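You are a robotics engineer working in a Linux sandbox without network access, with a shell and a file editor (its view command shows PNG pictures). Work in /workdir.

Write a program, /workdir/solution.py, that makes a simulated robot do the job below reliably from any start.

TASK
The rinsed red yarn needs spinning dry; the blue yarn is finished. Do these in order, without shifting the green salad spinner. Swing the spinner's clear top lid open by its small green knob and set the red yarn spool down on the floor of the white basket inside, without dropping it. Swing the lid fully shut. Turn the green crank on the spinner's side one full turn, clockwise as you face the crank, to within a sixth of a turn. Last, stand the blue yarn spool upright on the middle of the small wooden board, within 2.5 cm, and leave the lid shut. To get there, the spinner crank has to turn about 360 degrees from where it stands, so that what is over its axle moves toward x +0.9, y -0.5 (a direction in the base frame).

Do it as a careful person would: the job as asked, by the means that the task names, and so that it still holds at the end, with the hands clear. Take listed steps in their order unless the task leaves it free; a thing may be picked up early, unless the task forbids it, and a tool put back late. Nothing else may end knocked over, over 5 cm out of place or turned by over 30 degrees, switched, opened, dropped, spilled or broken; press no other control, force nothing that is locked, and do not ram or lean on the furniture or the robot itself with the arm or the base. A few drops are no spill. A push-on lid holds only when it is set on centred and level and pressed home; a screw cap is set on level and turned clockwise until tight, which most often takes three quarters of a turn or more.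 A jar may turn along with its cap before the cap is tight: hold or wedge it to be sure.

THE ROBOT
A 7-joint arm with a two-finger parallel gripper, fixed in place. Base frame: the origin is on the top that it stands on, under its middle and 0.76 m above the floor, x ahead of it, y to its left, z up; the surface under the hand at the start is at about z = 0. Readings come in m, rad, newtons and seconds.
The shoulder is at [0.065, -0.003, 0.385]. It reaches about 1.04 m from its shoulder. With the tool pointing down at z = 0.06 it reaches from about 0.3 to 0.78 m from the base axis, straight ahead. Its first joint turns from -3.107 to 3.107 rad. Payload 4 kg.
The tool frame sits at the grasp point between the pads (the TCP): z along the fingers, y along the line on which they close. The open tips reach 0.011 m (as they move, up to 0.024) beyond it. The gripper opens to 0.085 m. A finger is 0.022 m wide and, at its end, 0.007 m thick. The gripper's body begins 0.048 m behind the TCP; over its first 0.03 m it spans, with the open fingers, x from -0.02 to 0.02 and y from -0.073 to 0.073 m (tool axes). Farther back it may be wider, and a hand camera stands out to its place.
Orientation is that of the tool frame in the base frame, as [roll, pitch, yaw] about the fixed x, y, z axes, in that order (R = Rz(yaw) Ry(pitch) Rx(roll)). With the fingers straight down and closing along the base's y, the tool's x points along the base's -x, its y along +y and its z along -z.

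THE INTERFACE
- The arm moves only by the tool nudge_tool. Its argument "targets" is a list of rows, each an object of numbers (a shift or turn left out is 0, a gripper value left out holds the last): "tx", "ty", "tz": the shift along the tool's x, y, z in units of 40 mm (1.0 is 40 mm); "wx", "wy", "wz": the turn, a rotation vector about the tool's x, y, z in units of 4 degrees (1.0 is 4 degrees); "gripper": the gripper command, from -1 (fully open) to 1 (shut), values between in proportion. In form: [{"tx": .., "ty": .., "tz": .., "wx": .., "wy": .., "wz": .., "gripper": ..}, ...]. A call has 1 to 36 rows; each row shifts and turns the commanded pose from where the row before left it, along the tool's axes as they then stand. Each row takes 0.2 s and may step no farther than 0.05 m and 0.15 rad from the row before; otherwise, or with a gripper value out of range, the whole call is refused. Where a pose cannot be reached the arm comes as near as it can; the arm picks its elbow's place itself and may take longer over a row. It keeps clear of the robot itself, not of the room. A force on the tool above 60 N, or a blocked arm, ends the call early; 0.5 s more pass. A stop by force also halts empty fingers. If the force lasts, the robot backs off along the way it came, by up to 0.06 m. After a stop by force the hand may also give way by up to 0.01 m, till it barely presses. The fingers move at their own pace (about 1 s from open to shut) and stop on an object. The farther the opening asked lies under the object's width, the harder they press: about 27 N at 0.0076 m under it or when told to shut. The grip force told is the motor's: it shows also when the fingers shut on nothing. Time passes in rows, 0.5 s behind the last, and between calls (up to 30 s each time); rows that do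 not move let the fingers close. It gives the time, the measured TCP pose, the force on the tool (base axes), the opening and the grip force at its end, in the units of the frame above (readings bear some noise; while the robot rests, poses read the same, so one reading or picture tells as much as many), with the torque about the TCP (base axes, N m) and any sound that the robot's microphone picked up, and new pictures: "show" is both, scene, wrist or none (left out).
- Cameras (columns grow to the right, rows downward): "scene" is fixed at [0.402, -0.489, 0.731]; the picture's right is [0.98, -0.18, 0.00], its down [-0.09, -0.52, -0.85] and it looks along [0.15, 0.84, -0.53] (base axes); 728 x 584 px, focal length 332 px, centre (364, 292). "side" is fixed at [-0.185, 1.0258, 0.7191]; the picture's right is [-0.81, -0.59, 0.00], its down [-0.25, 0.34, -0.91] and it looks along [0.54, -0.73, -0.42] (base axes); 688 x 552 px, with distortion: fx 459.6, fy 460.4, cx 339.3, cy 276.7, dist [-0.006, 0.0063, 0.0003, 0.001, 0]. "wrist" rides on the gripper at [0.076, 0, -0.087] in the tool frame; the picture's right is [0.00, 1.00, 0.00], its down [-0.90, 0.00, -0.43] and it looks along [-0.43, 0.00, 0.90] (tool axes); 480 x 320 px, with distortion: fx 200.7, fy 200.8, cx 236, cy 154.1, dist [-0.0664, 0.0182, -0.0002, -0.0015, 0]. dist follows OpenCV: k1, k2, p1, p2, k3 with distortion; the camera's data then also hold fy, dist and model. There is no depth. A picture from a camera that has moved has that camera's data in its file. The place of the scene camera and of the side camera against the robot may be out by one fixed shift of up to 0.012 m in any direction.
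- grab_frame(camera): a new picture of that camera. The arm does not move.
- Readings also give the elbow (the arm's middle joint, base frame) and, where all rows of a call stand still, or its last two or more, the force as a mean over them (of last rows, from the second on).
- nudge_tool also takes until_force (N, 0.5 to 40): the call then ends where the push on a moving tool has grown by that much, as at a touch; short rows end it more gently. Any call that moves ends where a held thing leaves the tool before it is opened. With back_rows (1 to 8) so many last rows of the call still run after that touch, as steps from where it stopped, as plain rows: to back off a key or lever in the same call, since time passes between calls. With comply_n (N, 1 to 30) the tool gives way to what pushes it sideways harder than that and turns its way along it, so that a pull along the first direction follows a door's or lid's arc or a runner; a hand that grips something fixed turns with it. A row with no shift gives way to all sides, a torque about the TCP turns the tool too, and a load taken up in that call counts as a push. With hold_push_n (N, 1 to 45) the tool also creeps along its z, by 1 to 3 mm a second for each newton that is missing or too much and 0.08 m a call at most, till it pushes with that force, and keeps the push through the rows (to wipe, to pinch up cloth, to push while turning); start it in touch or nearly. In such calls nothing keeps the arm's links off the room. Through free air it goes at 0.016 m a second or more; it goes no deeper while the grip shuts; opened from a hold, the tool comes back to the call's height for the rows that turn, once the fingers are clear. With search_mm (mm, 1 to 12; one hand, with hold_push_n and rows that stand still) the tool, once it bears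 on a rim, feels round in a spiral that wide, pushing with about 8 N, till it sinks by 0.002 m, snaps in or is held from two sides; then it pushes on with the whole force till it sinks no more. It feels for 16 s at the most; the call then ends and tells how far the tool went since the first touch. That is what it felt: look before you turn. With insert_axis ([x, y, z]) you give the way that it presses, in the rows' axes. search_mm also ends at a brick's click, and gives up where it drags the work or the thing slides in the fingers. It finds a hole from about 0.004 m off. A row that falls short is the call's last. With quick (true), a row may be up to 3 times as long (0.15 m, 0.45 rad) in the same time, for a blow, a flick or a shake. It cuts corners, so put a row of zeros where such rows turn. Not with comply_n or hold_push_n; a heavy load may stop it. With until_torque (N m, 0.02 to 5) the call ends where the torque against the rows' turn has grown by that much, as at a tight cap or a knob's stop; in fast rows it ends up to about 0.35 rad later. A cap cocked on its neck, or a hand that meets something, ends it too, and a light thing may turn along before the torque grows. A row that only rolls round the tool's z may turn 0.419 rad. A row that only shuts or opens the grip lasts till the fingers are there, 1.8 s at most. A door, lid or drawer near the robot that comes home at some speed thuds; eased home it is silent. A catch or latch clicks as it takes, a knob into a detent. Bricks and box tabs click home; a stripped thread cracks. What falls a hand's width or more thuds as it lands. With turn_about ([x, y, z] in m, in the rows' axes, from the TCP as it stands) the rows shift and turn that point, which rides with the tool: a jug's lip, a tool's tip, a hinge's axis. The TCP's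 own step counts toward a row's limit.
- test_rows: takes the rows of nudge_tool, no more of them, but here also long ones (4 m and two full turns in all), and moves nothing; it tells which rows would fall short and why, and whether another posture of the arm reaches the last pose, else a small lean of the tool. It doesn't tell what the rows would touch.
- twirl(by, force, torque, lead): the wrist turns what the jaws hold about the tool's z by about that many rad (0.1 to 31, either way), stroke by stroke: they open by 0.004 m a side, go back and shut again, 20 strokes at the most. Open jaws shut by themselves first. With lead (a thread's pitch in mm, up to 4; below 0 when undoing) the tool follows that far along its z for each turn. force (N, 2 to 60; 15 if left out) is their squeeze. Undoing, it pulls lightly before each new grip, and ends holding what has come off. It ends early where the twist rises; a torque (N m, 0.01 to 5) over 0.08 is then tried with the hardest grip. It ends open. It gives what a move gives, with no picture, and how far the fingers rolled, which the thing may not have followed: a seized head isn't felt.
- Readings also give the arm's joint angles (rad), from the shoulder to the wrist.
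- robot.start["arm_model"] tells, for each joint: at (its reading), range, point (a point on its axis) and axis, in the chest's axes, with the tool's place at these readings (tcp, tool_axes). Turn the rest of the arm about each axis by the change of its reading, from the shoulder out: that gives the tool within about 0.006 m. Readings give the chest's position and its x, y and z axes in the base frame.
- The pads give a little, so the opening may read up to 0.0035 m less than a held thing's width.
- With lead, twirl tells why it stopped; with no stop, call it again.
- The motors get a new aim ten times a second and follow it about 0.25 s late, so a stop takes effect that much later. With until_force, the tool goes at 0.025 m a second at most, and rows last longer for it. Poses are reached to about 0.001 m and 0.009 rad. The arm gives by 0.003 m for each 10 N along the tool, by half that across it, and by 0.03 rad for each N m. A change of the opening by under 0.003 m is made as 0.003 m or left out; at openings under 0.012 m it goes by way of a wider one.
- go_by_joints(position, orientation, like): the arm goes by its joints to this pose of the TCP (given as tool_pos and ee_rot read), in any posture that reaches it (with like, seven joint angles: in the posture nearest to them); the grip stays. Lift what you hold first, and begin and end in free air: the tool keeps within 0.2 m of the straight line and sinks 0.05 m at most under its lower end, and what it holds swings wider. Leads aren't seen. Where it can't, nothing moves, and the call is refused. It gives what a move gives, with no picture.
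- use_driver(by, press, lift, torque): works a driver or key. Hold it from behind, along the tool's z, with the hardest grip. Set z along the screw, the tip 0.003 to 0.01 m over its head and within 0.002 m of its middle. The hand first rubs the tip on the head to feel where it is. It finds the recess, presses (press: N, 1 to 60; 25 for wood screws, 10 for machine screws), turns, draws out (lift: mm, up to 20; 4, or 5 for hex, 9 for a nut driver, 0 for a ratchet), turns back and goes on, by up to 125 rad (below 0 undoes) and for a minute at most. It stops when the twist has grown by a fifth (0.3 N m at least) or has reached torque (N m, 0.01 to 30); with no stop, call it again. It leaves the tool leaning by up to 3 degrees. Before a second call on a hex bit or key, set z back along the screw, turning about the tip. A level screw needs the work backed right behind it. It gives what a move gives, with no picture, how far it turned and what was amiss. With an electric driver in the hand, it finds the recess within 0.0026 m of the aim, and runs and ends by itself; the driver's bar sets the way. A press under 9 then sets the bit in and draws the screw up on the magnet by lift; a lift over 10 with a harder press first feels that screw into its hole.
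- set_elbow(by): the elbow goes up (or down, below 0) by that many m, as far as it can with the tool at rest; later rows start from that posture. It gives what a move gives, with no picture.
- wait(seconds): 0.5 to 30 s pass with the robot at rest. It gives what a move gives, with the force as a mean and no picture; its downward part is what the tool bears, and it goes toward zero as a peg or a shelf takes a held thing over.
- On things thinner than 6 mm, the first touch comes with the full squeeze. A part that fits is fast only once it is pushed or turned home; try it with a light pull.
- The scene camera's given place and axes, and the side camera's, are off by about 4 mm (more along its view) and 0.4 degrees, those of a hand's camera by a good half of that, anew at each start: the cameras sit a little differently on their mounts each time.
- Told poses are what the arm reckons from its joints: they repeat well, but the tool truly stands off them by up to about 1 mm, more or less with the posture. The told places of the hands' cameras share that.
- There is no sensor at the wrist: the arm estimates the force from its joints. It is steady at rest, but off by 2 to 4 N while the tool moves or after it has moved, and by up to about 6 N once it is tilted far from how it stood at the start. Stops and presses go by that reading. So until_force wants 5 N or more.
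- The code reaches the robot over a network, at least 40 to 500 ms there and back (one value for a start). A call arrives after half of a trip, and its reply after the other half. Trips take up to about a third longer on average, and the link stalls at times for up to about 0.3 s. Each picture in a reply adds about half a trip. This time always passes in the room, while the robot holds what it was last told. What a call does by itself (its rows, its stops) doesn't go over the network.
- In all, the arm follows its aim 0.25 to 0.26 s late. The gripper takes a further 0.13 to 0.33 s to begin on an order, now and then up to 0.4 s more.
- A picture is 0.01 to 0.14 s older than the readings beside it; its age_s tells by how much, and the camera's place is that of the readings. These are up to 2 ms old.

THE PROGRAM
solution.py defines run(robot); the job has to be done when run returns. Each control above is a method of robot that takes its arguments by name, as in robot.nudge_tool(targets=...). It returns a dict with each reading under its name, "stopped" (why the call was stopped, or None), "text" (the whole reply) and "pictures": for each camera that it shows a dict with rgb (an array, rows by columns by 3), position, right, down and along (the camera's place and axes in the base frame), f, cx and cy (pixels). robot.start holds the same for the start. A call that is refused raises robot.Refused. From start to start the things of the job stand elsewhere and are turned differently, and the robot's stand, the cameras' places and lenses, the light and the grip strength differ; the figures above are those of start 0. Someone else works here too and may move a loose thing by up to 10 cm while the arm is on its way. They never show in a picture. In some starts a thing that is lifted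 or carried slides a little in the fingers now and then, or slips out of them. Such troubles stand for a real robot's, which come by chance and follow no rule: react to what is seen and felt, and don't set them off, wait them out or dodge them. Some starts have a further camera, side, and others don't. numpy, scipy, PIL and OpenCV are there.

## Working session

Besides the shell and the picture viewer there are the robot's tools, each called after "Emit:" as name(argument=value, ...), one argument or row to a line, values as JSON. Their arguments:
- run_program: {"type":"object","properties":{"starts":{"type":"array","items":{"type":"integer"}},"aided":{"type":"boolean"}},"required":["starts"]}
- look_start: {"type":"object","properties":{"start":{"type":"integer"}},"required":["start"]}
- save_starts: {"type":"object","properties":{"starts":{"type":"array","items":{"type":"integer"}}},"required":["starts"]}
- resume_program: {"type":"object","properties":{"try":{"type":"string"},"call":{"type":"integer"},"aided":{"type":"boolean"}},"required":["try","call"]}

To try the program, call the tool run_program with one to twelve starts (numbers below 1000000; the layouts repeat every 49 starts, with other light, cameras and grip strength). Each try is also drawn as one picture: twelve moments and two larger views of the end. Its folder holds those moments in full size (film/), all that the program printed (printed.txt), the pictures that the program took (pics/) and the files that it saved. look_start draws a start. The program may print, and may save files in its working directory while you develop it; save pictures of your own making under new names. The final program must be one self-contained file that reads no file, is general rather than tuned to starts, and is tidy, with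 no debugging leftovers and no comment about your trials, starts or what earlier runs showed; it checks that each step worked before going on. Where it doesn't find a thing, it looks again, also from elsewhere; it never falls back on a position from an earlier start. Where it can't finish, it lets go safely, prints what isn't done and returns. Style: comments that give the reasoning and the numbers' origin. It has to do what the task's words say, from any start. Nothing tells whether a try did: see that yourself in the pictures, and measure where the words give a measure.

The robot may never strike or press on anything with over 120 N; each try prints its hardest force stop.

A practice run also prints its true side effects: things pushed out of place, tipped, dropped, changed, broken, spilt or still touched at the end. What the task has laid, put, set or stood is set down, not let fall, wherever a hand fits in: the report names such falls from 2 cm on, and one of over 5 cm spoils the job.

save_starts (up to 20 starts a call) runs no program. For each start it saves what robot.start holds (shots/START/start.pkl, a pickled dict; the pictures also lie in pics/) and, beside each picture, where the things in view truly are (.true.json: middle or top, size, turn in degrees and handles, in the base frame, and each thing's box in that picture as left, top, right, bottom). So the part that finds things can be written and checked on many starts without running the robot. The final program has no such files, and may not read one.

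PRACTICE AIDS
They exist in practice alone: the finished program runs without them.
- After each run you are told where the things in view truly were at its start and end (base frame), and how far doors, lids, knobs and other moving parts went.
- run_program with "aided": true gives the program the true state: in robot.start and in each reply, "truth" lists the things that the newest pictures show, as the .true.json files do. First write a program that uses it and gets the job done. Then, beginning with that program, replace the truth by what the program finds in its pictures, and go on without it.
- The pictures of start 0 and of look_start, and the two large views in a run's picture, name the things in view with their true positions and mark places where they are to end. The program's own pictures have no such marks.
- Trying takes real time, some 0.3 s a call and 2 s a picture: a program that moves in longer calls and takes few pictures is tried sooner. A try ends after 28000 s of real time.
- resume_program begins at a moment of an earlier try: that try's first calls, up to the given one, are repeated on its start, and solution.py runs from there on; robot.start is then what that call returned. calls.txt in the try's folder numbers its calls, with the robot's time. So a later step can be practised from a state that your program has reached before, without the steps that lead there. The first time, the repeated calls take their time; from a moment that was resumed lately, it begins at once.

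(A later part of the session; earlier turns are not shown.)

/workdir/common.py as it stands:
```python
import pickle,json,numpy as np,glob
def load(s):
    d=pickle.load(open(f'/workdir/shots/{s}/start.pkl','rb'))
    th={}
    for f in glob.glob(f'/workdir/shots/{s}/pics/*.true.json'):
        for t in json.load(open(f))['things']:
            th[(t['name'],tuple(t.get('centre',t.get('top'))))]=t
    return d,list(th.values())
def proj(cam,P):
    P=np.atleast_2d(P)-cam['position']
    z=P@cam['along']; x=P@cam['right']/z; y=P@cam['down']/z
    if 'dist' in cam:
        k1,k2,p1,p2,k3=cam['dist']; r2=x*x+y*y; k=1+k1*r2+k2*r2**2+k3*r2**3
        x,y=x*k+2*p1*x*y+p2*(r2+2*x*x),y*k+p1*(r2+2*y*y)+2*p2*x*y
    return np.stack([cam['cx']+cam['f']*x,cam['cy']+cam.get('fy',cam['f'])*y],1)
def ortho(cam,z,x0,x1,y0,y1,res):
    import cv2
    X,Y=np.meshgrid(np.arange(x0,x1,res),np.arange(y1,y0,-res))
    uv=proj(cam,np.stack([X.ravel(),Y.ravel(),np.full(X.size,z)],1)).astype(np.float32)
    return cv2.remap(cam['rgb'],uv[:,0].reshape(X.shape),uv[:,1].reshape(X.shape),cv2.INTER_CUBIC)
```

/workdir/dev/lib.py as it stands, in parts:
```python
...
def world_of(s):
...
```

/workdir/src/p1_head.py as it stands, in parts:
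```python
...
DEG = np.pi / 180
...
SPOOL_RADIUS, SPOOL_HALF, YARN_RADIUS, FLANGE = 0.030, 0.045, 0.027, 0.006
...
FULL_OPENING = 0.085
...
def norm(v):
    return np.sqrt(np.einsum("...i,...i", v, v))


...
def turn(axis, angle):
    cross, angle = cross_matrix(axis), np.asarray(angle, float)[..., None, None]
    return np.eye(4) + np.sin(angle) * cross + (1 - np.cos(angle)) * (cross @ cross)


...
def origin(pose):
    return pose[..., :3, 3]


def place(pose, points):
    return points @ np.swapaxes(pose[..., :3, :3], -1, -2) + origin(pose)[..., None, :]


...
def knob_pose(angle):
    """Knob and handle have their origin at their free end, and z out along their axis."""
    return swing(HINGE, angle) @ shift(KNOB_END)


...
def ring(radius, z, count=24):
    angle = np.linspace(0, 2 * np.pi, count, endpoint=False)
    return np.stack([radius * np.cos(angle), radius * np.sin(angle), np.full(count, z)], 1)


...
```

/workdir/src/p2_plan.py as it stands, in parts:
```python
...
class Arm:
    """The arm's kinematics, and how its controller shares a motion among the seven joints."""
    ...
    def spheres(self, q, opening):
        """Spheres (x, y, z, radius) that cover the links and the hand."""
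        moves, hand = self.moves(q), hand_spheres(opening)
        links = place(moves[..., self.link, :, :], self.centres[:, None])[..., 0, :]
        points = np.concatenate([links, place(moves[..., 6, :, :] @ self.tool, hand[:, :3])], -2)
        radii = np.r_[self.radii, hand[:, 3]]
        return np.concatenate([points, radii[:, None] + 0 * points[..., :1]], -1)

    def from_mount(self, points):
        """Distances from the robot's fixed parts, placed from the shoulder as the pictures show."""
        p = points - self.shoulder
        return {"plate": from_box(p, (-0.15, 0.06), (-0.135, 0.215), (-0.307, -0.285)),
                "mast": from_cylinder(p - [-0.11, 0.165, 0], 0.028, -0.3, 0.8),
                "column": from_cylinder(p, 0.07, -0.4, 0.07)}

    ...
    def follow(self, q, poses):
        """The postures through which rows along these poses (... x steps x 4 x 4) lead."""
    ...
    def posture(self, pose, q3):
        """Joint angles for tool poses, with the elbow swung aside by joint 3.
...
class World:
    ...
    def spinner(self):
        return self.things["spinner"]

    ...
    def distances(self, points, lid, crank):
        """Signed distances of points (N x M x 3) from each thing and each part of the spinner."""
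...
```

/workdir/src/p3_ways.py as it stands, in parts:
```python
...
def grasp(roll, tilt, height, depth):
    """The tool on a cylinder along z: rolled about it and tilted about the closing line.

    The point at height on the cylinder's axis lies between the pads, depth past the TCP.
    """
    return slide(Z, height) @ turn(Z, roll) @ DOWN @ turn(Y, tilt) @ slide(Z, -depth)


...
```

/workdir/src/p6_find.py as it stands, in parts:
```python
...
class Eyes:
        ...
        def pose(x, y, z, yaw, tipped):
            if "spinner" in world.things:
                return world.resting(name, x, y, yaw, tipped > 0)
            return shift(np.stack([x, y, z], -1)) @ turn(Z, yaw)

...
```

Emit:
save_starts(
  starts=[36,37,38,39,40,41,42,43,44,45,46,47],
)

```text
shots/36: start.pkl, pics/000_scene.true.json, pics/000_wrist.true.json, pics/000_side.true.json
shots/37: start.pkl, pics/000_scene.true.json, pics/000_wrist.true.json, pics/000_side.true.json
shots/38: start.pkl, pics/000_scene.true.json, pics/000_wrist.true.json, pics/000_side.true.json
shots/39: start.pkl, pics/000_scene.true.json, pics/000_wrist.true.json, pics/000_side.true.json
shots/40: start.pkl, pics/000_scene.true.json, pics/000_wrist.true.json, pics/000_side.true.json
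shots/41: start.pkl, pics/000_scene.true.json, pics/000_wrist.true.json, pics/000_side.true.json
shots/42: start.pkl, pics/000_scene.true.json, pics/000_wrist.true.json, pics/000_side.true.json
shots/43: start.pkl, pics/000_scene.true.json, pics/000_wrist.true.json, pics/000_side.true.json
shots/44: start.pkl, pics/000_scene.true.json, pics/000_wrist.true.json, pics/000_side.true.json
shots/45: start.pkl, pics/000_scene.true.json, pics/000_wrist.true.json, pics/000_side.true.json
shots/46: start.pkl, pics/000_scene.true.json, pics/000_wrist.true.json, pics/000_side.true.json
shots/47: start.pkl, pics/000_scene.true.json, pics/000_wrist.true.json, pics/000_side.true.json
```

```bash
cd /workdir && cat dev/lib.py; echo ------; cat dev/t_seq.py; echo ------; cat dev/spy.py; echo -----; cat dev/par.sh; cat dev/t_diag.py
```

```text
import sys,time,glob; sys.path.insert(0,'/workdir'); sys.path.insert(0,'/workdir/dev')
from common import load,proj
from fit0 import pose_truth
for f in sorted(glob.glob('/workdir/src/p*.py')): exec(compile(open(f).read(),f,'exec'))
np.set_printoptions(precision=3,suppress=True,linewidth=200)
def tool_of(d):
    T=shift(d['tool_pos']); T[:3,:3]=Rotation.from_euler('xyz',d['ee_rot']).as_matrix(); return T
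def cam_of(c):
    T=shift(c['position']); T[:3,:3]=np.array([c['right'],c['down'],c['along']]).T; return T
def world_of(s):
    d,th=load(s); w=World(Arm(d)); p=pose_truth(th); w.things['spinner']=shift(p[:3])@turn(Z,p[3])
    sp=[t for t in th if t['name']=='yarn spool']
    def redness(t):
        r=0
        for c in d['pictures'].values():
            u=proj(c,t['centre'])[0].astype(int)
            if 0<=u[0]<c['rgb'].shape[1] and 0<=u[1]<c['rgb'].shape[0]: px=c['rgb'][u[1],u[0]].astype(float); r+=px[0]-px[1]
        return r
    sp.sort(key=redness); w.things['blue spool']=shift(sp[0]['centre']); w.things['red spool']=shift(sp[1]['centre'])
    b=[t for t in th if t['name']=='breakfast board'][0]; w.things['board']=shift(np.r_[b['centre'][:2],w.table])@turn(Z,(b['yaw']+90)*DEG)
    return d,w
------
# sequential replay: follows board and blue spool through the recorded picture groups
import sys,re,os
import t_cal; from t_cal import *
import lib
old=sys.argv[1].startswith('old')
if old:
    g={}
    for f in sorted(glob.glob('/workdir/old/v6/p*.py')): exec(compile(open(f).read(),f,'exec'),g)
    import t_find; t_find.Eyes=g['Eyes']
import t_find
t_find.Eyes.FIXED_AIM=np.array([0,0,0,1,1,0])*DEG*float(os.environ.get('AIM',.3))
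cams=['scene','wrist']+([] if 'two' in sys.argv[1] else ['side'])
for run in sys.argv[2:]:
    L=shots(run); w,e,r=mk(L[0][2],cams); G=groups(L,e,cams); heads=[(n,t,rep) for n,t,rep in L[1:] if 'scene' in rep['pictures']]
    _,true=world_of(int(run.split('start')[1])%49)
    blocks=[[]]
    for l in open(f'/workdir/runs/{run}/log.txt'):
        if l.startswith('   fit'): blocks[-1].append(l)
        elif l[0].isdigit(): blocks.append([int(l.split()[0])])
    blocks=[b for b in blocks if len(b)>1]
    if os.environ.get('NOMEM'):
        class D(dict):
            def __setitem__(s,k,v): pass
        type(e).errors_at=property(lambda s:D(),lambda s,v:None)
    V=[]; out={'board':[],'blue spool':[]}; jump={'board':0,'blue spool':0}; blue=True
    for gr,(n,t,rep) in zip(G,heads):
        if t=='survey' and len(V)<5*len(cams):
            V+=gr; e.calibrate(V)
            if len(V) in (len(cams),5*len(cams)):
                for k in ('board','red spool','blue spool'): e.find(k,V)
            continue
        b=[x for x in blocks if isinstance(x[0],int) and x[0]<n][-1][1:]
        first={}
        for l in b:
            m=re.match(r'   fit (.*?) (OK|NO) \d+ \[(.*?)\] yaw (\S+) tilt (\S+) d \S+ (?:lid (\S+) crank (\S+))?',l)
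            if m[2]=='OK' and m[1] not in first: first[m[1]]=m
        if 'stand_blue/put' in t: blue=False
        for k,m in first.items():
            if k in ('spinner','red spool') or (k=='blue spool' and not blue): w.things[k]=shift(np.array(m[3].split(),float))@turn(Z,float(m[4])*DEG)@turn(Y,float(m[5])*DEG*(float(m[5])>45))
        if 'spinner' in first: w.lid,w.crank=float(first['spinner'][6])*DEG,float(first['spinner'][7])*DEG
        for k in out:
            if k=='blue spool' and not blue: continue
            before=origin(w.things.get(k,np.eye(4))).copy()
            ok=e.find(k,gr,0.02)
            if k in w.things:
                d=1000*norm((origin(w.things[k])-origin(true.things[k]))[:2]); j=norm(origin(w.things[k])-before)>.015; jump[k]+=j
                out[k].append('%s%.0f%s'%('' if ok else '?',d,'!' if j else '')+('P' if 'stand_blue/put' in t else ''))
    print(run,'\n   board',*out['board'],'\n   blue ',*out['blue spool'],flush=True)
------


import pickle, time
np.set_printoptions(precision=4,suppress=True,linewidth=200)
LOG=[None]
def log(*a): print(*a,file=LOG[0],flush=True)
class Spy:
    def __init__(s,robot):
        s.r=robot; s.start=robot.start; s.Refused=robot.Refused; s.n=0; s.arm=Arm(robot.start); s.shots=[]; s.tag='start'; LOG[0]=open('log.txt','w')
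        s.note(robot.start,'start',{})
    def note(s,d,name,k):
        if 'tool_pos' not in d: d={**s.last,**d,'text':''}
        s.last={a:b for a,b in d.items() if a!='pictures'}
        q=np.array(d['joint angles']); want=None
        if 'like' in k: want=np.array(k['like'])
        if 'targets' in k and len(k['targets'])>1 and not d['stopped']:
            T=s.T; P=[]
            for r in k['targets']: T=T@twist(np.array([r.get(a,0) for a in Hand.ROW_KEYS])*Hand.ROW_UNITS); P.append(T)
            want=s.arm.follow(s.q,np.array(P))[-1]
        el=lambda q:place(s.arm.moves(q)[2],s.arm.points[3:4])[0]
        e=0 if want is None else norm(el(want)-el(q)); s.q=q; s.T=tool_pose(d)
        extra=[l for l in d['text'].split('\n') if l and l.split(':')[0] not in ('t','tool_pos','ee_rot','ft_force','wrist_torque','opening','finger_force','joint angles','elbow','chest position','chest axes','mean force') and not l.startswith('joints allow')]
        fr=sys._getframe(); st=[]
        while fr:
            if type(fr.f_locals.get('self')).__name__=='Job': st.append(fr.f_code.co_name)
            fr=fr.f_back
        s.tag='/'.join(x for x in st[::-1] if '<' not in x)
        if name!='grab_frame': log(s.n,s.tag,name[:5],len(k.get('targets',[])),'t',d['t'],d['tool_pos'],'F',d['ft_force'],'op',d['opening'],d['finger_force'],'q',d['joint angles'],'elb %.3f'%e,d['stopped'] or '',extra or '')
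        if d.get('pictures'): s.shots.append((s.n,s.tag,{**d,'pictures':{c:{a:b for a,b in p.items() if a!='rgb'} for c,p in d['pictures'].items()}}))
    def __getattr__(s,name):
        f=getattr(s.r,name)
        def call(**k):
            try: d=f(**k)
            except s.Refused as e: log('REFUSED',name,e); raise
            s.n+=1; s.note(d,name,k); return d
        return call
import sys
_fit=Eyes.fit
def fit(self,name,views,guess,spread,cameras=False):
    r=_fit(self,name,views,guess,spread,cameras); b=between(guess[0],r.pose)
    log('   fit',name,'OK' if confirmed(r) else 'NO',len(views),origin(r.pose),'yaw %.1f tilt %.0f'%(np.arctan2(r.pose[1,0],r.pose[0,0])/DEG,np.arccos(min(1,abs(r.pose[2,2])))/DEG),'d %.1f'%(1000*norm(b[:3])),
        'lid %.1f crank %.1f'%(r.lid/DEG,r.crank/DEG) if name=='spinner' else '',' '.join('%s %d/%d'%(k[:2],r.met[k],r.due[k]) for k in r.met if k!='wall'),{k:(v*np.r_[[1000]*3,[1/DEG]*3]).round(1) for k,v in r.errors.items()} if cameras else '')
    return r
Eyes.fit=fit
_run=run
def run(robot):
    robot=Spy(robot); t0=time.process_time()
    try: _run(robot)
    finally:
        pickle.dump(robot.shots,open('shots.pkl','wb')); log('cpu',time.process_time()-t0)
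-----
#!/bin/bash
# par.sh script args... : runs over starts 0..35 on two cores
python "$@" $(seq 0 17) > /tmp/a.txt 2>&1 &
python "$@" $(seq 18 35) > /tmp/b.txt 2>&1
wait; cat /tmp/a.txt /tmp/b.txt
import sys; sys.path.insert(0,'/workdir/dev')
from t_plan0 import *
def gaps(w,q,opening,touch=(),skip=(),lid=None,crank=None):
    elbow,wrist,position,rotation=w.arm.links(q); hand=hand_spheres(opening); sh=w.arm.shoulder
    links=[elbow+s*(wrist-elbow) for s in (.8,.6,.4,.2,0)]+[elbow+s*(sh-elbow) for s in (.2,.4,.6)]
    points=np.concatenate([position[:,None]+hand[:,:3]@rotation.transpose(0,2,1),np.stack(links,1)],1)
    radii=np.r_[hand[:,3],[0.055,0.06,0.065,0.07,0.075,0.07,0.06,0.055]]
    f=w.distances(points,lid,crank); p=points-sh
    f["plate"]=from_box(p,(-0.15,0.062),(-0.14,0.22),(-0.32,-0.283)); f["mast"]=from_upright(p[:,:-3],-0.11,0.165,0.04,-0.3,0.8); f["column"]=from_upright(p[:,:len(hand)],0,0,0.07,-0.4,0.07)
    out={}
    for n,d in f.items():
        if n in skip: continue
        g=d-radii[:d.shape[1]]
        if n in touch: g[:,:12]=1
        out[n]=(g.min(1),g.argmin(1))
    sl=np.minimum(q-w.arm.LOW,w.arm.HIGH-q); out['joint']=(np.where(sl.min(1)>0,sl.min(1)*.1,-1),sl.argmin(1))
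    a=norm(wrist[:,:2]-sh[:2])-.09; out['axis']=(a,0*sl.argmin(1))
    return out
def report(o,k): return sorted([(round(v[0][k]*1000,1),n,int(v[1][k])) for n,v in o.items()])[:4]
if __name__=='__main__':
  for s in (6,10,23,32):
    d,w=world_of(s); del w.spools['red']; S=turn(Z,w.spinner[3]); print('start',s,w.spools['blue'].middle)
    for th in ((0,20,40,90,270,300,330) if s<20 else (0,200,230,260,290,320)):
        A,B,F,Xx,Bk=grid(np.arange(-50,91,5)*DEG,np.arange(-100,101,5)*DEG,[0,np.pi],[.185,.195,.208],[.014])
        Rt=S@turn(TURN_AXIS,B)@turn(Y,A)@turn(Z,np.pi+F)@DOWN
        P=place(w.spinner,on_crank(0,th*DEG)+Xx[:,None]*X)-Bk[:,None]*Rt[...,2]
        q=w.arm.joints(P,Rt); o=gaps(w,q,.034,skip=('handle',),crank=th*DEG)
        m=np.min([v[0] for v in o.values()],0); k=m.argmax()
        print(th,(m>0).sum(),np.round(np.array([A[k],B[k],F[k]])/DEG),Xx[k],report(o,k),q[k])
  print(len(hand_spheres(.03)))
```

```bash
cd /workdir && cat dev/t_plan1.py; cat dev/t_reach.py; cat > dev/t_tab.py <<'E'
from lib import *
for s in range(48):
    d,w=world_of(s); sh=w.arm.shoulder
    def pol(T):
        p=origin(T)-sh; return '%.2f@%4.0f'%(norm(p[:2]),np.arctan2(p[1],p[0])/DEG)
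    p=origin(w.spinner)-sh; az=np.arctan2(p[1],p[0]); yaw=np.arctan2(w.spinner[1,0],w.spinner[0,0])
    rel=((yaw-az)/DEG+180)%360-180
    sp=w.arm.spheres(np.array(d['joint angles']),0.085); m=w.arm.from_mount(sp[:,:3])['mast']-sp[:,3]
    print(s,'sh',sh,'dz %.2f'%p[2],'spin',pol(w.spinner),'crank rel %4.0f'%rel,'red',pol(w.things['red spool']),'blue',pol(w.things['blue spool']),'board',pol(w.things['board']),'q',np.round(d['joint angles'],2),'mast %.3f'%m.min())
print(d['arm_model'])
E
cd dev; python t_tab.py
```

```text
from lib import *
import lib
_best=best; last=[0]; _search=search; seen=[]
def search(*a,**k):
    r=_search(*a,**k); seen.append(r); return r
def best(*a):
    seen.clear()
    try: return _best(*a)
    finally: last[0]=min(seen,key=lambda r:r[1])
lib.search=search; lib.best=best
def dg(v): return np.round(np.array(v)/DEG).astype(int)
def test(s,d,w,parts):
    T=tool_of(d); mount=np.linalg.inv(T)@cam_of(d['pictures']['wrist']); out=[]; t0=time.time(); Q=[np.array(d['joint angles'])]
    pl=lambda:Planner(w,Q[0])
    def go(P,q,then=(),**k):
        e=between(P,w.arm.pose(q)); assert norm(e[:3])<.003 and norm(e[3:])<.02,e
        r=w.route(Q[0],q,k.get('opening',.085)); Q[0]=q
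        for leg in then: Q[0]=w.arm.follow(Q[0],leg)[-1]
        return len(r)-1
    def attempt(f):
        try: f()
        except Setback as e: out.append('!!!! %s %s %.0f'%(e,last[0][0],last[0][1]))
    def looks():
        e=[]
        for i in range(4):
            P,q=pl().look(mount,origin(w.spinner)+LID_TOP*Z,.3,50*DEG,e); e.append(P); out.append('L%.1f/%d'%(last[0][1],go(P,q)))
    def stroke(lever,q,way,goal):
        st=np.array(way()[1:])
        n=go(back(st[0],PART_BACK),q,[st,back(st[-1:],PART_BACK)],opening=lever.passing); setattr(w,lever.moves,goal); return n
    def lid(op):
        p=pl().lid(op); c=last[0]; out.append('lid%s %.1f/%d'%(dg(c[0][:5]),c[1],stroke(KNOB,*p)))
    def carry(name,stand):
        go(*pl().look(mount,origin(w.things[name]),.3,25*DEG,[]))
        q,way,held=pl().pick(name,stand); P=way()[1]; c=last[0]; n=go(back(P,SPOOL_BACK),q,[P[None],above(P[None],.08)]); del w.things[name]
        w.held=held; q,way,_=pl().put(name,lambda:stand); P=way()[1]; n2=go(above(P,stand.lift),q,[above(P,np.linspace(stand.lift,0,5)),back(P[None],.1)],held=held,opening=.06); w.things[name]=P@held; w.held=None
        out.append('%s q3 %d tilt %d %.1f/%d/%d'%(name[:3],dg(c[0][0]),dg(c[0][3]),c[1],n,n2))
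    def crank():
        o=[]; home=w.spinner
        try:
          while w.crank<2*np.pi-10*DEG and len(o)<30:
            y=pl().steadying(home,2*np.pi); p=pl().crank(home,2*np.pi); c=last[0]; n=stroke(HANDLE,*p); w.things['spinner']=w.spinner@twist(y); o.append('%d(%d,%.1f/%d)%s'%(dg(p[2]),dg(c[0][3]),c[1],n,(y*[1e3,1e3,0,0,0,1/DEG])[[0,1,5]].round(1) if y.any() else ''))
        finally: out.append('\n     crank '+' '.join(o))
    if 'l' in parts: attempt(looks)
    if 'k' in parts: attempt(lambda:lid(True))
    w.lid=max(w.lid,86*DEG)
    if 's' in parts: attempt(lambda:carry('red spool',Stand(origin(w.spinner)+BASKET_FLOOR*Z,.025,.15)))
    w.things.pop('red spool',0)
    if 'k' in parts: attempt(lambda:lid(False))
    w.lid=0.
    if 'c' in parts: attempt(crank)
    if 's' in parts: attempt(lambda:carry('blue spool',Stand(origin(w.things['board'])+BOARD_TOP*Z,0,.08)))
    print(s,'%.0fs'%(time.time()-t0),' '.join(out),flush=True)
if __name__=='__main__':
    for s in map(int,sys.argv[2:]): test(s,*world_of(s),sys.argv[1])
# how well loose things are caught from a guess that is 15 mm off, per first reach
import sys,re
from t_cal import *
import lib
cams=['scene','wrist']+([] if 'two' in sys.argv[1] else ['side'])
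for run in sys.argv[2:]:
    L=shots(run); w,e,r=mk(L[0][2],cams); G=groups(L,e,cams); heads=[(n,t,rep) for n,t,rep in L[1:] if 'scene' in rep['pictures']]
    _,true=world_of(int(run.split('start')[1])%49); V=[]; res={}; rng=np.random.default_rng(1); seen=set()
    for g,(n,t,rep) in zip(G,heads):
        if t=='survey' and len(V)<5*len(cams): V+=g; e.calibrate(V); continue
        if t.startswith('load_red') and 'put' not in t and 'red put' not in seen: k='red spool'
        elif t.startswith('stand_blue/put') and 'blue put' not in seen: k='board'
        elif t.startswith('stand_blue') and 'blue put' not in seen: k='blue spool'
        else:
            if 'load_red/put' in t: seen.add('red put')
            continue
        for m in ('board','red spool','blue spool'): w.things[m]=shift([0,0,w.table-true.table])@true.things[m]
        if k!='red spool': w.things.pop('red spool')
        if k=='board':
            seen.add('blue put'); l=[x for x in open(f'/workdir/runs/{run}/log.txt').read().split('stand_blue/put')[1:] if 'fit blue' in x][0]
            w.things['blue spool']=shift(np.array(re.search(r'fit blue spool .. \d+ \[(.*?)\]',l)[1].split(),float))
        w.lid=92*DEG*(k=='red spool'); ref=w.things[k]
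        for off in (0.003,0.012,0.02):
            for a in rng.uniform(0,6.3)+np.array([0,2.1,4.2]):
                for far in ((),(14,),(20,)):
                    lib.FAR=far
                    sg=e.fit(k,g,(shift([off*np.cos(a),off*np.sin(a),0])@ref,w.lid,0),Eyes.FLAT if k=='board' else Eyes.UPRIGHT)
                    print(run,k[:3],off,far[0] if far else 0,int(confirmed(sg)),'%.1f'%(1000*norm(origin(sg.pose)-origin(ref))),sg.close,flush=True)
0 sh [0.06  0.    0.385] dz -0.39 spin 0.49@   4 crank rel -122 red 0.44@  39 blue 0.69@  36 board 0.56@  73 q [ 1.01  0.11  0.09  1.07 -0.01  1.96  2.22] mast 0.072
1 sh [0.06  0.    0.385] dz -0.38 spin 0.48@  52 crank rel  147 red 0.61@  23 blue 0.33@  -4 board 0.75@  -2 q [ 1.11  0.12  0.07  1.08 -0.01  1.95  2.1 ] mast 0.067
2 sh [ 0.06  -0.     0.385] dz -0.38 spin 0.52@  39 crank rel   87 red 0.69@   3 blue 0.31@ -14 board 0.65@ -25 q [ 1.26  0.14 -0.11  1.14  0.02  1.86  1.78] mast 0.047
3 sh [0.06  0.    0.385] dz -0.38 spin 0.31@ -21 crank rel  105 red 0.48@  22 blue 0.64@  10 board 0.74@  36 q [ 0.48  0.05 -0.08  1.24  0.    1.85  2.58] mast 0.086
4 sh [ 0.06  -0.     0.385] dz -0.38 spin 0.55@  18 crank rel  116 red 0.73@   8 blue 0.64@ -20 board 0.83@   3 q [ 0.26  0.02  0.47  1.27 -0.01  1.85 -2.94] mast 0.088
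5 sh [ 0.06  -0.     0.385] dz -0.38 spin 0.51@  31 crank rel  167 red 0.70@  11 blue 0.47@ -15 board 0.77@  -8 q [ 0.21  0.03  0.51  1.27 -0.01  1.84 -2.85] mast 0.088
6 sh [ 0.06  -0.     0.385] dz -0.08 spin 0.60@  22 crank rel  -19 red 0.60@   2 blue 0.31@  -2 board 0.82@ -16 q [-1.83 -0.54 -1.19  1.57 -0.51  1.76 -2.54] mast 0.054
7 sh [ 0.06  -0.     0.385] dz -0.38 spin 0.44@  30 crank rel    2 red 0.60@   9 blue 0.44@ -24 board 0.68@  -9 q [ 0.11  0.03  0.43  1.27 -0.01  1.85 -2.82] mast 0.090
8 sh [ 0.06  -0.     0.385] dz -0.08 spin 0.64@  33 crank rel -156 red 0.77@   2 blue 0.52@  -8 board 0.77@ -13 q [-0.25 -0.   -0.02  1.59  0.    1.55 -2.91] mast 0.096
9 sh [0.06  0.    0.385] dz -0.39 spin 0.42@  26 crank rel  -64 red 0.74@  10 blue 0.57@ -20 board 0.77@  -7 q [-0.59  0.28  0.25  0.97 -0.07  1.9  -2.34] mast 0.106
10 sh [ 0.06  -0.     0.385] dz -0.38 spin 0.55@  -5 crank rel  -19 red 0.71@ -26 blue 0.48@ -50 board 0.74@ -44 q [-0.14  0.04  0.47  1.26 -0.02  1.85 -2.54] mast 0.094
11 sh [0.06  0.    0.385] dz -0.38 spin 0.39@  12 crank rel  -42 red 0.56@  37 blue 0.75@   8 board 0.83@  40 q [ 0.93  0.3   0.06  0.94 -0.02  1.91  2.27] mast 0.085
12 sh [ 0.06  -0.     0.385] dz -0.38 spin 0.43@  26 crank rel  -21 red 0.67@   1 blue 0.56@ -16 board 0.84@ -10 q [ 0.42  0.28 -0.23  0.98  0.06  1.9   2.52] mast 0.086
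13 sh [ 0.06  -0.     0.385] dz -0.38 spin 0.63@  16 crank rel  115 red 0.56@  -9 blue 0.34@  11 board 0.51@ -53 q [ 1.08  0.13  0.1   1.02 -0.01  1.99  2.15] mast 0.067
14 sh [0.06  0.    0.385] dz -0.38 spin 0.75@  27 crank rel  180 red 0.54@   2 blue 0.37@  37 board 0.34@ -23 q [ 1.3   0.13 -0.01  1.15  0.    1.86  1.83] mast 0.047
15 sh [0.06  0.    0.385] dz -0.38 spin 0.36@   2 crank rel  123 red 0.53@  39 blue 0.73@  24 board 0.79@  55 q [ 1.34  0.12  0.08  1.16 -0.01  1.86  1.88] mast 0.048
16 sh [ 0.06  -0.     0.385] dz -0.38 spin 0.49@  19 crank rel  112 red 0.78@  14 blue 0.75@ -10 board 0.83@   2 q [ 0.81  0.06  0.07  1.23 -0.    1.85  2.4 ] mast 0.081
17 sh [0.06  0.    0.385] dz -0.38 spin 0.37@   3 crank rel   22 red 0.68@ -26 blue 0.43@ -57 board 0.79@ -36 q [-0.04  0.04  0.47  1.26 -0.01  1.84 -2.64] mast 0.092
18 sh [ 0.06  -0.     0.385] dz -0.38 spin 0.48@  11 crank rel   54 red 0.66@  -2 blue 0.57@ -35 board 0.83@  -0 q [ 0.83  0.07  0.05  1.23 -0.    1.85  2.37] mast 0.081
19 sh [0.06  0.    0.385] dz -0.38 spin 0.42@   2 crank rel  -13 red 0.57@  49 blue 0.70@  16 board 0.72@  46 q [-0.94  0.25 -1.5   1.24  0.26  1.88  2.66] mast 0.116
20 sh [0.06  0.    0.385] dz -0.39 spin 0.42@   8 crank rel   48 red 0.69@  -7 blue 0.65@ -15 board 0.83@   1 q [ 0.49  0.04  0.06  1.25 -0.    1.85  2.7 ] mast 0.086
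21 sh [ 0.06  -0.     0.385] dz -0.38 spin 0.50@  10 crank rel   32 red 0.81@   1 blue 0.63@ -27 board 0.84@ -12 q [ 0.98  0.1   0.08  1.09 -0.01  1.95  2.23] mast 0.074
22 sh [0.06  0.    0.385] dz -0.38 spin 0.39@  15 crank rel   14 red 0.66@  48 blue 0.77@  21 board 0.83@  46 q [ 0.92  0.08  0.07  1.22 -0.    1.85  2.29] mast 0.078
23 sh [0.06  0.    0.385] dz -0.38 spin 0.31@  24 crank rel  130 red 0.59@   0 blue 0.52@ -28 board 0.83@  -1 q [ 2.07 -0.36  1.33  1.29  0.37  1.92  2.52] mast 0.115
24 sh [0.06  0.    0.385] dz -0.38 spin 0.59@  30 crank rel  155 red 0.76@  10 blue 0.64@  -3 board 0.86@   0 q [ 0.14  0.05 -0.24  1.25  0.01  1.84  2.76] mast 0.089
25 sh [0.06  0.    0.385] dz -0.38 spin 0.76@  58 crank rel  141 red 0.62@  40 blue 0.44@  47 board 0.63@  13 q [ 1.29  0.13 -0.04  1.15  0.01  1.86  1.82] mast 0.047
26 sh [0.06  0.    0.385] dz -0.38 spin 0.67@  26 crank rel  157 red 0.71@   4 blue 0.33@  -4 board 0.71@ -23 q [ 2.15 -0.34  1.35  1.29  0.36  1.91  2.45] mast 0.117
27 sh [0.06  0.    0.385] dz -0.38 spin 0.38@  24 crank rel   71 red 0.63@  24 blue 0.67@ -11 board 0.76@  13 q [ 0.64  0.27 -0.02  0.98  0.    1.89  2.49] mast 0.086
28 sh [0.06  0.    0.385] dz -0.38 spin 0.47@   8 crank rel  -51 red 0.47@  41 blue 0.66@  15 board 0.78@  52 q [ 0.89  0.08  0.03  1.22 -0.    1.85  2.28] mast 0.079
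29 sh [0.06  0.    0.385] dz -0.38 spin 0.48@  55 crank rel -116 red 0.56@  88 blue 0.77@  60 board 0.79@  96 q [ 1.19  0.16 -0.31  1.13  0.05  1.86  1.66] mast 0.046
30 sh [ 0.06  -0.     0.385] dz -0.38 spin 0.37@  19 crank rel   18 red 0.62@  46 blue 0.78@  26 board 0.77@  55 q [ 1.05  0.31  0.07  0.92 -0.02  1.91  2.15] mast 0.071
31 sh [0.06  0.    0.385] dz -0.38 spin 0.44@  52 crank rel  -89 red 0.64@  82 blue 0.81@  61 board 0.84@  81 q [ 0.34  0.09 -0.28  1.11  0.02  1.94  2.52] mast 0.087
32 sh [ 0.06  -0.     0.385] dz -0.38 spin 0.33@  40 crank rel  123 red 0.73@  38 blue 0.62@   4 board 0.72@  24 q [ 1.92 -0.39  1.29  1.29  0.4   1.93  2.64] mast 0.111
33 sh [0.06  0.    0.385] dz -0.38 spin 0.32@  39 crank rel   67 red 0.55@   9 blue 0.49@ -17 board 0.77@   6 q [ 0.38  0.28 -0.26  0.98  0.08  1.9   2.53] mast 0.086
34 sh [0.06  0.    0.385] dz -0.38 spin 0.40@   5 crank rel   12 red 0.65@  12 blue 0.71@ -14 board 0.71@  23 q [-0.39  0.06  0.45  1.24 -0.03  1.85 -2.31] mast 0.101
35 sh [0.06  0.    0.385] dz -0.38 spin 0.37@  26 crank rel   97 red 0.65@  12 blue 0.46@ -14 board 0.79@  -6 q [ 0.6   0.05  0.09  1.25 -0.01  1.85  2.62] mast 0.086
36 sh [ 0.06  -0.     0.385] dz -0.38 spin 0.32@  46 crank rel   66 red 0.57@  15 blue 0.37@ -10 board 0.73@  14 q [ 1.    0.3   0.05  0.93 -0.02  1.91  2.19] mast 0.077
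37 sh [0.06  0.    0.385] dz -0.38 spin 0.76@  66 crank rel  161 red 0.68@  33 blue 0.43@  54 board 0.61@  24 q [ 0.63  0.27 -0.03  0.98  0.01  1.89  2.48] mast 0.086
38 sh [ 0.06  -0.     0.385] dz -0.38 spin 0.57@  14 crank rel  -79 red 0.88@   6 blue 0.72@ -17 board 0.83@  -5 q [-0.13  0.04  0.35  1.26 -0.01  1.85 -2.67] mast 0.094
39 sh [0.06  0.    0.385] dz -0.39 spin 0.29@  31 crank rel   62 red 0.54@  67 blue 0.66@  53 board 0.81@  91 q [ 1.32  0.13  0.02  1.16 -0.    1.86  1.85] mast 0.047
40 sh [0.06  0.    0.385] dz -0.08 spin 0.50@  50 crank rel  139 red 0.64@  20 blue 0.50@   1 board 0.72@   5 q [ 2.06 -0.64  1.11  1.62  0.58  1.8   2.24] mast 0.115
41 sh [ 0.06  -0.     0.385] dz -0.38 spin 0.37@  -4 crank rel  122 red 0.73@   3 blue 0.66@ -27 board 0.70@ -11 q [ 1.89 -0.39  1.29  1.29  0.4   1.93  2.67] mast 0.109
42 sh [0.06  0.    0.385] dz -0.38 spin 0.47@  29 crank rel  105 red 0.63@  -8 blue 0.32@ -28 board 0.68@ -33 q [ 1.87 -0.41  1.27  1.29  0.42  1.94  2.69] mast 0.109
43 sh [0.06  0.    0.385] dz -0.38 spin 0.36@  28 crank rel   22 red 0.61@  -3 blue 0.53@ -18 board 0.81@  -3 q [ 0.04  0.07  0.53  1.11 -0.04  1.97 -2.67] mast 0.091
44 sh [0.06  0.    0.385] dz -0.08 spin 0.60@  29 crank rel  -54 red 0.64@   1 blue 0.51@  -7 board 0.94@   0 q [-2.31 -0.58 -1.17  1.57 -0.54  1.79 -2.06] mast 0.074
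45 sh [ 0.06  -0.     0.385] dz -0.08 spin 0.62@  36 crank rel -147 red 0.85@  17 blue 0.48@   9 board 0.87@  -4 q [ 1.59 -0.36  1.28  1.62  0.35  1.62  2.84] mast 0.101
46 sh [0.06  0.    0.385] dz -0.38 spin 0.77@  81 crank rel  168 red 0.65@  53 blue 0.42@  86 board 0.52@  48 q [ 2.72  0.34  1.2   1.05  2.8  -1.94 -1.67] mast -0.016
47 sh [0.06  0.    0.385] dz -0.38 spin 0.54@  39 crank rel   85 red 0.56@   8 blue 0.37@   5 board 0.66@ -14 q [ 1.2   0.11  0.07  1.18 -0.01  1.85  2.01] mast 0.062
{'at': [1.20079, 0.10594, 0.07261, 1.18229, -0.00803, 1.85232, 2.01114], 'range': [[-3.05433, 3.05433], [-2.19911, 2.19911], [-3.05433, 3.05433], [0.03491, 2.53073], [-3.05433, 3.05433], [-2.04204, 2.04204], [-3.05433, 3.05433]], 'point': [[0.06, 0.0, -0.1283], [0.065, -0.0019, 0.0], [0.079, 0.0165, 0.2092], [0.0813, 0.04, 0.4184], [0.1608, 0.2238, 0.4765], [0.204, 0.3159, 0.5061], [0.2039, 0.3162, 0.3386]], 'axis': [[0.0, 0.0, 1.0], [-0.9323, 0.3616, 0.0], [-0.0383, -0.0986, -0.9944], [-0.9037, 0.428, -0.0077], [-0.4091, -0.8688, -0.2791], [-0.9047, 0.426, 0.0], [-0.0006, -0.0012, 1.0]], 'slides': [False, False, False, False, False, False, False], 'tcp': [0.204, 0.3163, 0.1966], 'tool_axes': [[-1.0, -0.0002, -0.0006], [-0.0002, 1.0, 0.0012], [0.0006, 0.0012, -1.0]]}
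```

```bash
cd /workdir/dev && cat > t_why.py <<'E'
from lib import *
def why(w,q,lid=None,crank=None,held=None,opening=FULL_OPENING,skip=None):
    """min room per obstacle (mm) for N postures"""
    spheres=w.arm.spheres(q,opening)
    if held is not None:
        rims=np.vstack([ring(SPOOL_RADIUS-0.006,z,8) for z in (-0.039,0,0.039)]); rims=np.insert(place(w.arm.pose(q)@held,rims),3,0.007,-1); spheres=np.concatenate([spheres,rims],1)
    p,r,L=spheres[...,:3],spheres[0,:,3],len(Arm.LINKS)
    f={**w.distances(p,w.lid if lid is None else lid,w.crank if crank is None else crank),**w.arm.from_mount(p)}; f.pop(skip,None); f['column'][:,:L]=1
    out={}
    for n,d in f.items():
        g=d-r; out[n+'/link']=g[:,:L].min(1); out[n+'/hand']=g[:,L:].min(1)
    for j in range(7): out['q%d'%(j+1)]=0.1*np.minimum(q[:,j]-w.arm.LOW[j],w.arm.HIGH[j]-q[:,j])
    return out
if __name__=='__main__':
  for s in map(int,sys.argv[1:]):
    d,w=world_of(s); print('start',s)
    rolls=np.arange(-180,180,15)*DEG; tilts=np.arange(0,106,7.5)*DEG; q3s=np.arange(-1.5,1.51,0.25)
    for a in (0,30,60,75,86):
        R,T,F,Q=[x.ravel() for x in np.meshgrid(rolls,tilts,[0,np.pi],q3s,indexing='ij')]
        P=w.spinner@knob_pose(a*DEG)@grasp(R,T,-0.003+0*R,0.013+0*R)@turn(Z,F)
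        q=w.arm.follow(w.arm.posture(P,Q),P[:,None])[:,0]
        o=why(w,q,lid=a*DEG,opening=.026,skip='knob'); m=np.min(list(o.values()),0).reshape(len(rolls),len(tilts),2,-1).max(3)
        print('lid',a,'rows tilt, columns roll -180..165; flip 0 | flip pi')
        for i,t in enumerate(tilts): print('%4d'%(t/DEG),' | '.join(''.join('.' if v<0 else str(min(9,int(v*1000/2))) for v in m[:,i,f]) for f in (0,1)))
E
python t_why.py 38 44
```

```text
start 38
lid 0 rows tilt, columns roll -180..165; flip 0 | flip pi
   0 444444444444444444444444 | 444444444444444444444444
   7 444444444444444444444444 | 444444444444444444444444
  14 444444444444444444444444 | 444444444444444444444444
  22 333333333333333333333333 | 333333333333333333333333
  29 333333333333333333333333 | 333333333333333333333333
  37 33333333333333330..33333 | 33333333333333330..33333
  45 333333333333333.....3333 | 333333333333333.....3333
  52 33332.033333330......333 | 33332.03333333.........3
  59 3333...3333333.......333 | 3333...333333...........
  67 3333...1333330........00 | 3333...133333...........
  75 0442...044440........... | 4443...044444...........
  82 .222...12222............ | 1222...122221...........
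  90 .000...00000............ | .000...00000............
  97 ........................ | ........................
 105 ........................ | ........................
lid 30 rows tilt, columns roll -180..165; flip 0 | flip pi
   0 ........................ | ........................
   7 ........................ | ........................
  14 ..1444442............... | ..1443442...............
  22 .333333333.............. | .333333333..............
  29 13333333333............. | 13333333333.............
  37 33333333333............. | 33333333333.............
  45 333333333330............ | 333333333330............
  52 333333333333...........1 | 333333333333...........1
  59 333333333333...........3 | 333333333333............
  67 333333333333...........0 | 333333333333............
  75 0444444444440........... | 4444444444441..........1
  82 .22222222222............ | 2222222222222..........0
  90 000000000000............ | 000000000000............
  97 ........................ | ........................
 105 ........................ | ........................
lid 60 rows tilt, columns roll -180..165; flip 0 | flip pi
   0 ........................ | ........................
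   7 ........................ | ........................
  14 ........................ | ........................
  22 ........................ | ........................
  29 ........................ | ........................
  37 ........................ | ........................
  45 ........................ | ........................
  52 ........................ | ........................
  59 ...1330................. | ...0110.................
  67 .23333331............... | .23333331...............
  75 0444444444.............. | 4444444444..............
  82 .2222222222............. | 22222222222............0
  90 000000000000............ | .00000000000............
  97 ........................ | ........................
 105 ........................ | ........................
lid 75 rows tilt, columns roll -180..165; flip 0 | flip pi
   0 ........................ | ........................
   7 ........................ | ........................
  14 ........................ | ........................
  22 ........................ | ........................
  29 ........................ | ........................
  37 ........................ | ........................
  45 ........................ | ........................
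  52 ........................ | ........................
  59 ........................ | ........................
  67 ........................ | ........................
  75 ........................ | ........................
  82 ..222................... | ........................
  90 .0000000................ | .0000000................
  97 ........................ | ........................
 105 ........................ | ........................
lid 86 rows tilt, columns roll -180..165; flip 0 | flip pi
   0 ........................ | ........................
   7 ........................ | ........................
  14 ........................ | ........................
  22 ........................ | ........................
  29 ........................ | ........................
  37 ........................ | ........................
  45 ........................ | ........................
  52 ........................ | ........................
  59 ........................ | ........................
  67 ........................ | ........................
  75 ........................ | ........................
  82 ........................ | ........................
  90 ........................ | ........................
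  97 ........................ | ........................
 105 ........................ | ........................
start 44
lid 0 rows tilt, columns roll -180..165; flip 0 | flip pi
   0 ........................ | ........................
   7 0244431................. | 0341331.................
  14 444444440..............4 | 444444441..............4
  22 333333333.............23 | 333333333.............23
  29 333333333.............33 | 333333333.............33
  37 3333333332............33 | 3333333332............33
  45 3333333333............33 | 3333333333............33
  52 3333333333...........033 | 3333333333.............3
  59 3343333333...........333 | 3343333333..............
  67 3343333333...........000 | 3343333333..............
  75 0444444444.............. | 4444444444..............
  82 .2222222221............. | 12222222222.............
  90 .0000000000............. | .0000000000.............
  97 ........................ | ........................
 105 ........................ | ........................
lid 30 rows tilt, columns roll -180..165; flip 0 | flip pi
   0 ........................ | ........................
   7 ........................ | ........................
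  14 ........................ | ........................
  22 ........................ | ........................
  29 ........................ | ........................
  37 ........................ | ........................
  45 ..20.................... | ........................
  52 333332.................. | 333332..................
  59 3333333................3 | 3333333.................
  67 3333333...............00 | 3333333.................
  75 04444444................ | 44444444...............1
  82 .22322222............... | 222322222..............0
  90 000100000............... | 000100000...............
  97 ........................ | ........................
 105 ........................ | ........................
lid 60 rows tilt, columns roll -180..165; flip 0 | flip pi
   0 ........................ | ........................
   7 ........................ | ........................
  14 ........................ | ........................
  22 ........................ | ........................
  29 ........................ | ........................
  37 ........................ | ........................
  45 ........................ | ........................
  52 ........................ | ........................
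  59 ........................ | ........................
  67 ........................ | ........................
  75 0....................... | ........................
  82 .22..................... | 2.2....................0
  90 .000.................... | .000....................
  97 ........................ | ........................
 105 ........................ | ........................
lid 75 rows tilt, columns roll -180..165; flip 0 | flip pi
   0 ........................ | ........................
   7 ........................ | ........................
  14 ........................ | ........................
  22 ........................ | ........................
  29 ........................ | ........................
  37 ........................ | ........................
  45 ........................ | ........................
  52 ........................ | ........................
  59 ........................ | ........................
  67 ........................ | ........................
  75 ........................ | ........................
  82 ........................ | ........................
  90 ........................ | .0......................
  97 ........................ | ........................
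 105 ........................ | ........................
lid 86 rows tilt, columns roll -180..165; flip 0 | flip pi
   0 ........................ | ........................
   7 ........................ | ........................
  14 ........................ | ........................
  22 ........................ | ........................
  29 ........................ | ........................
  37 ........................ | ........................
  45 ........................ | ........................
  52 ........................ | ........................
  59 ........................ | ........................
  67 ........................ | ........................
  75 ........................ | ........................
  82 ........................ | ........................
  90 ........................ | ........................
  97 ........................ | ........................
 105 ........................ | ........................
```

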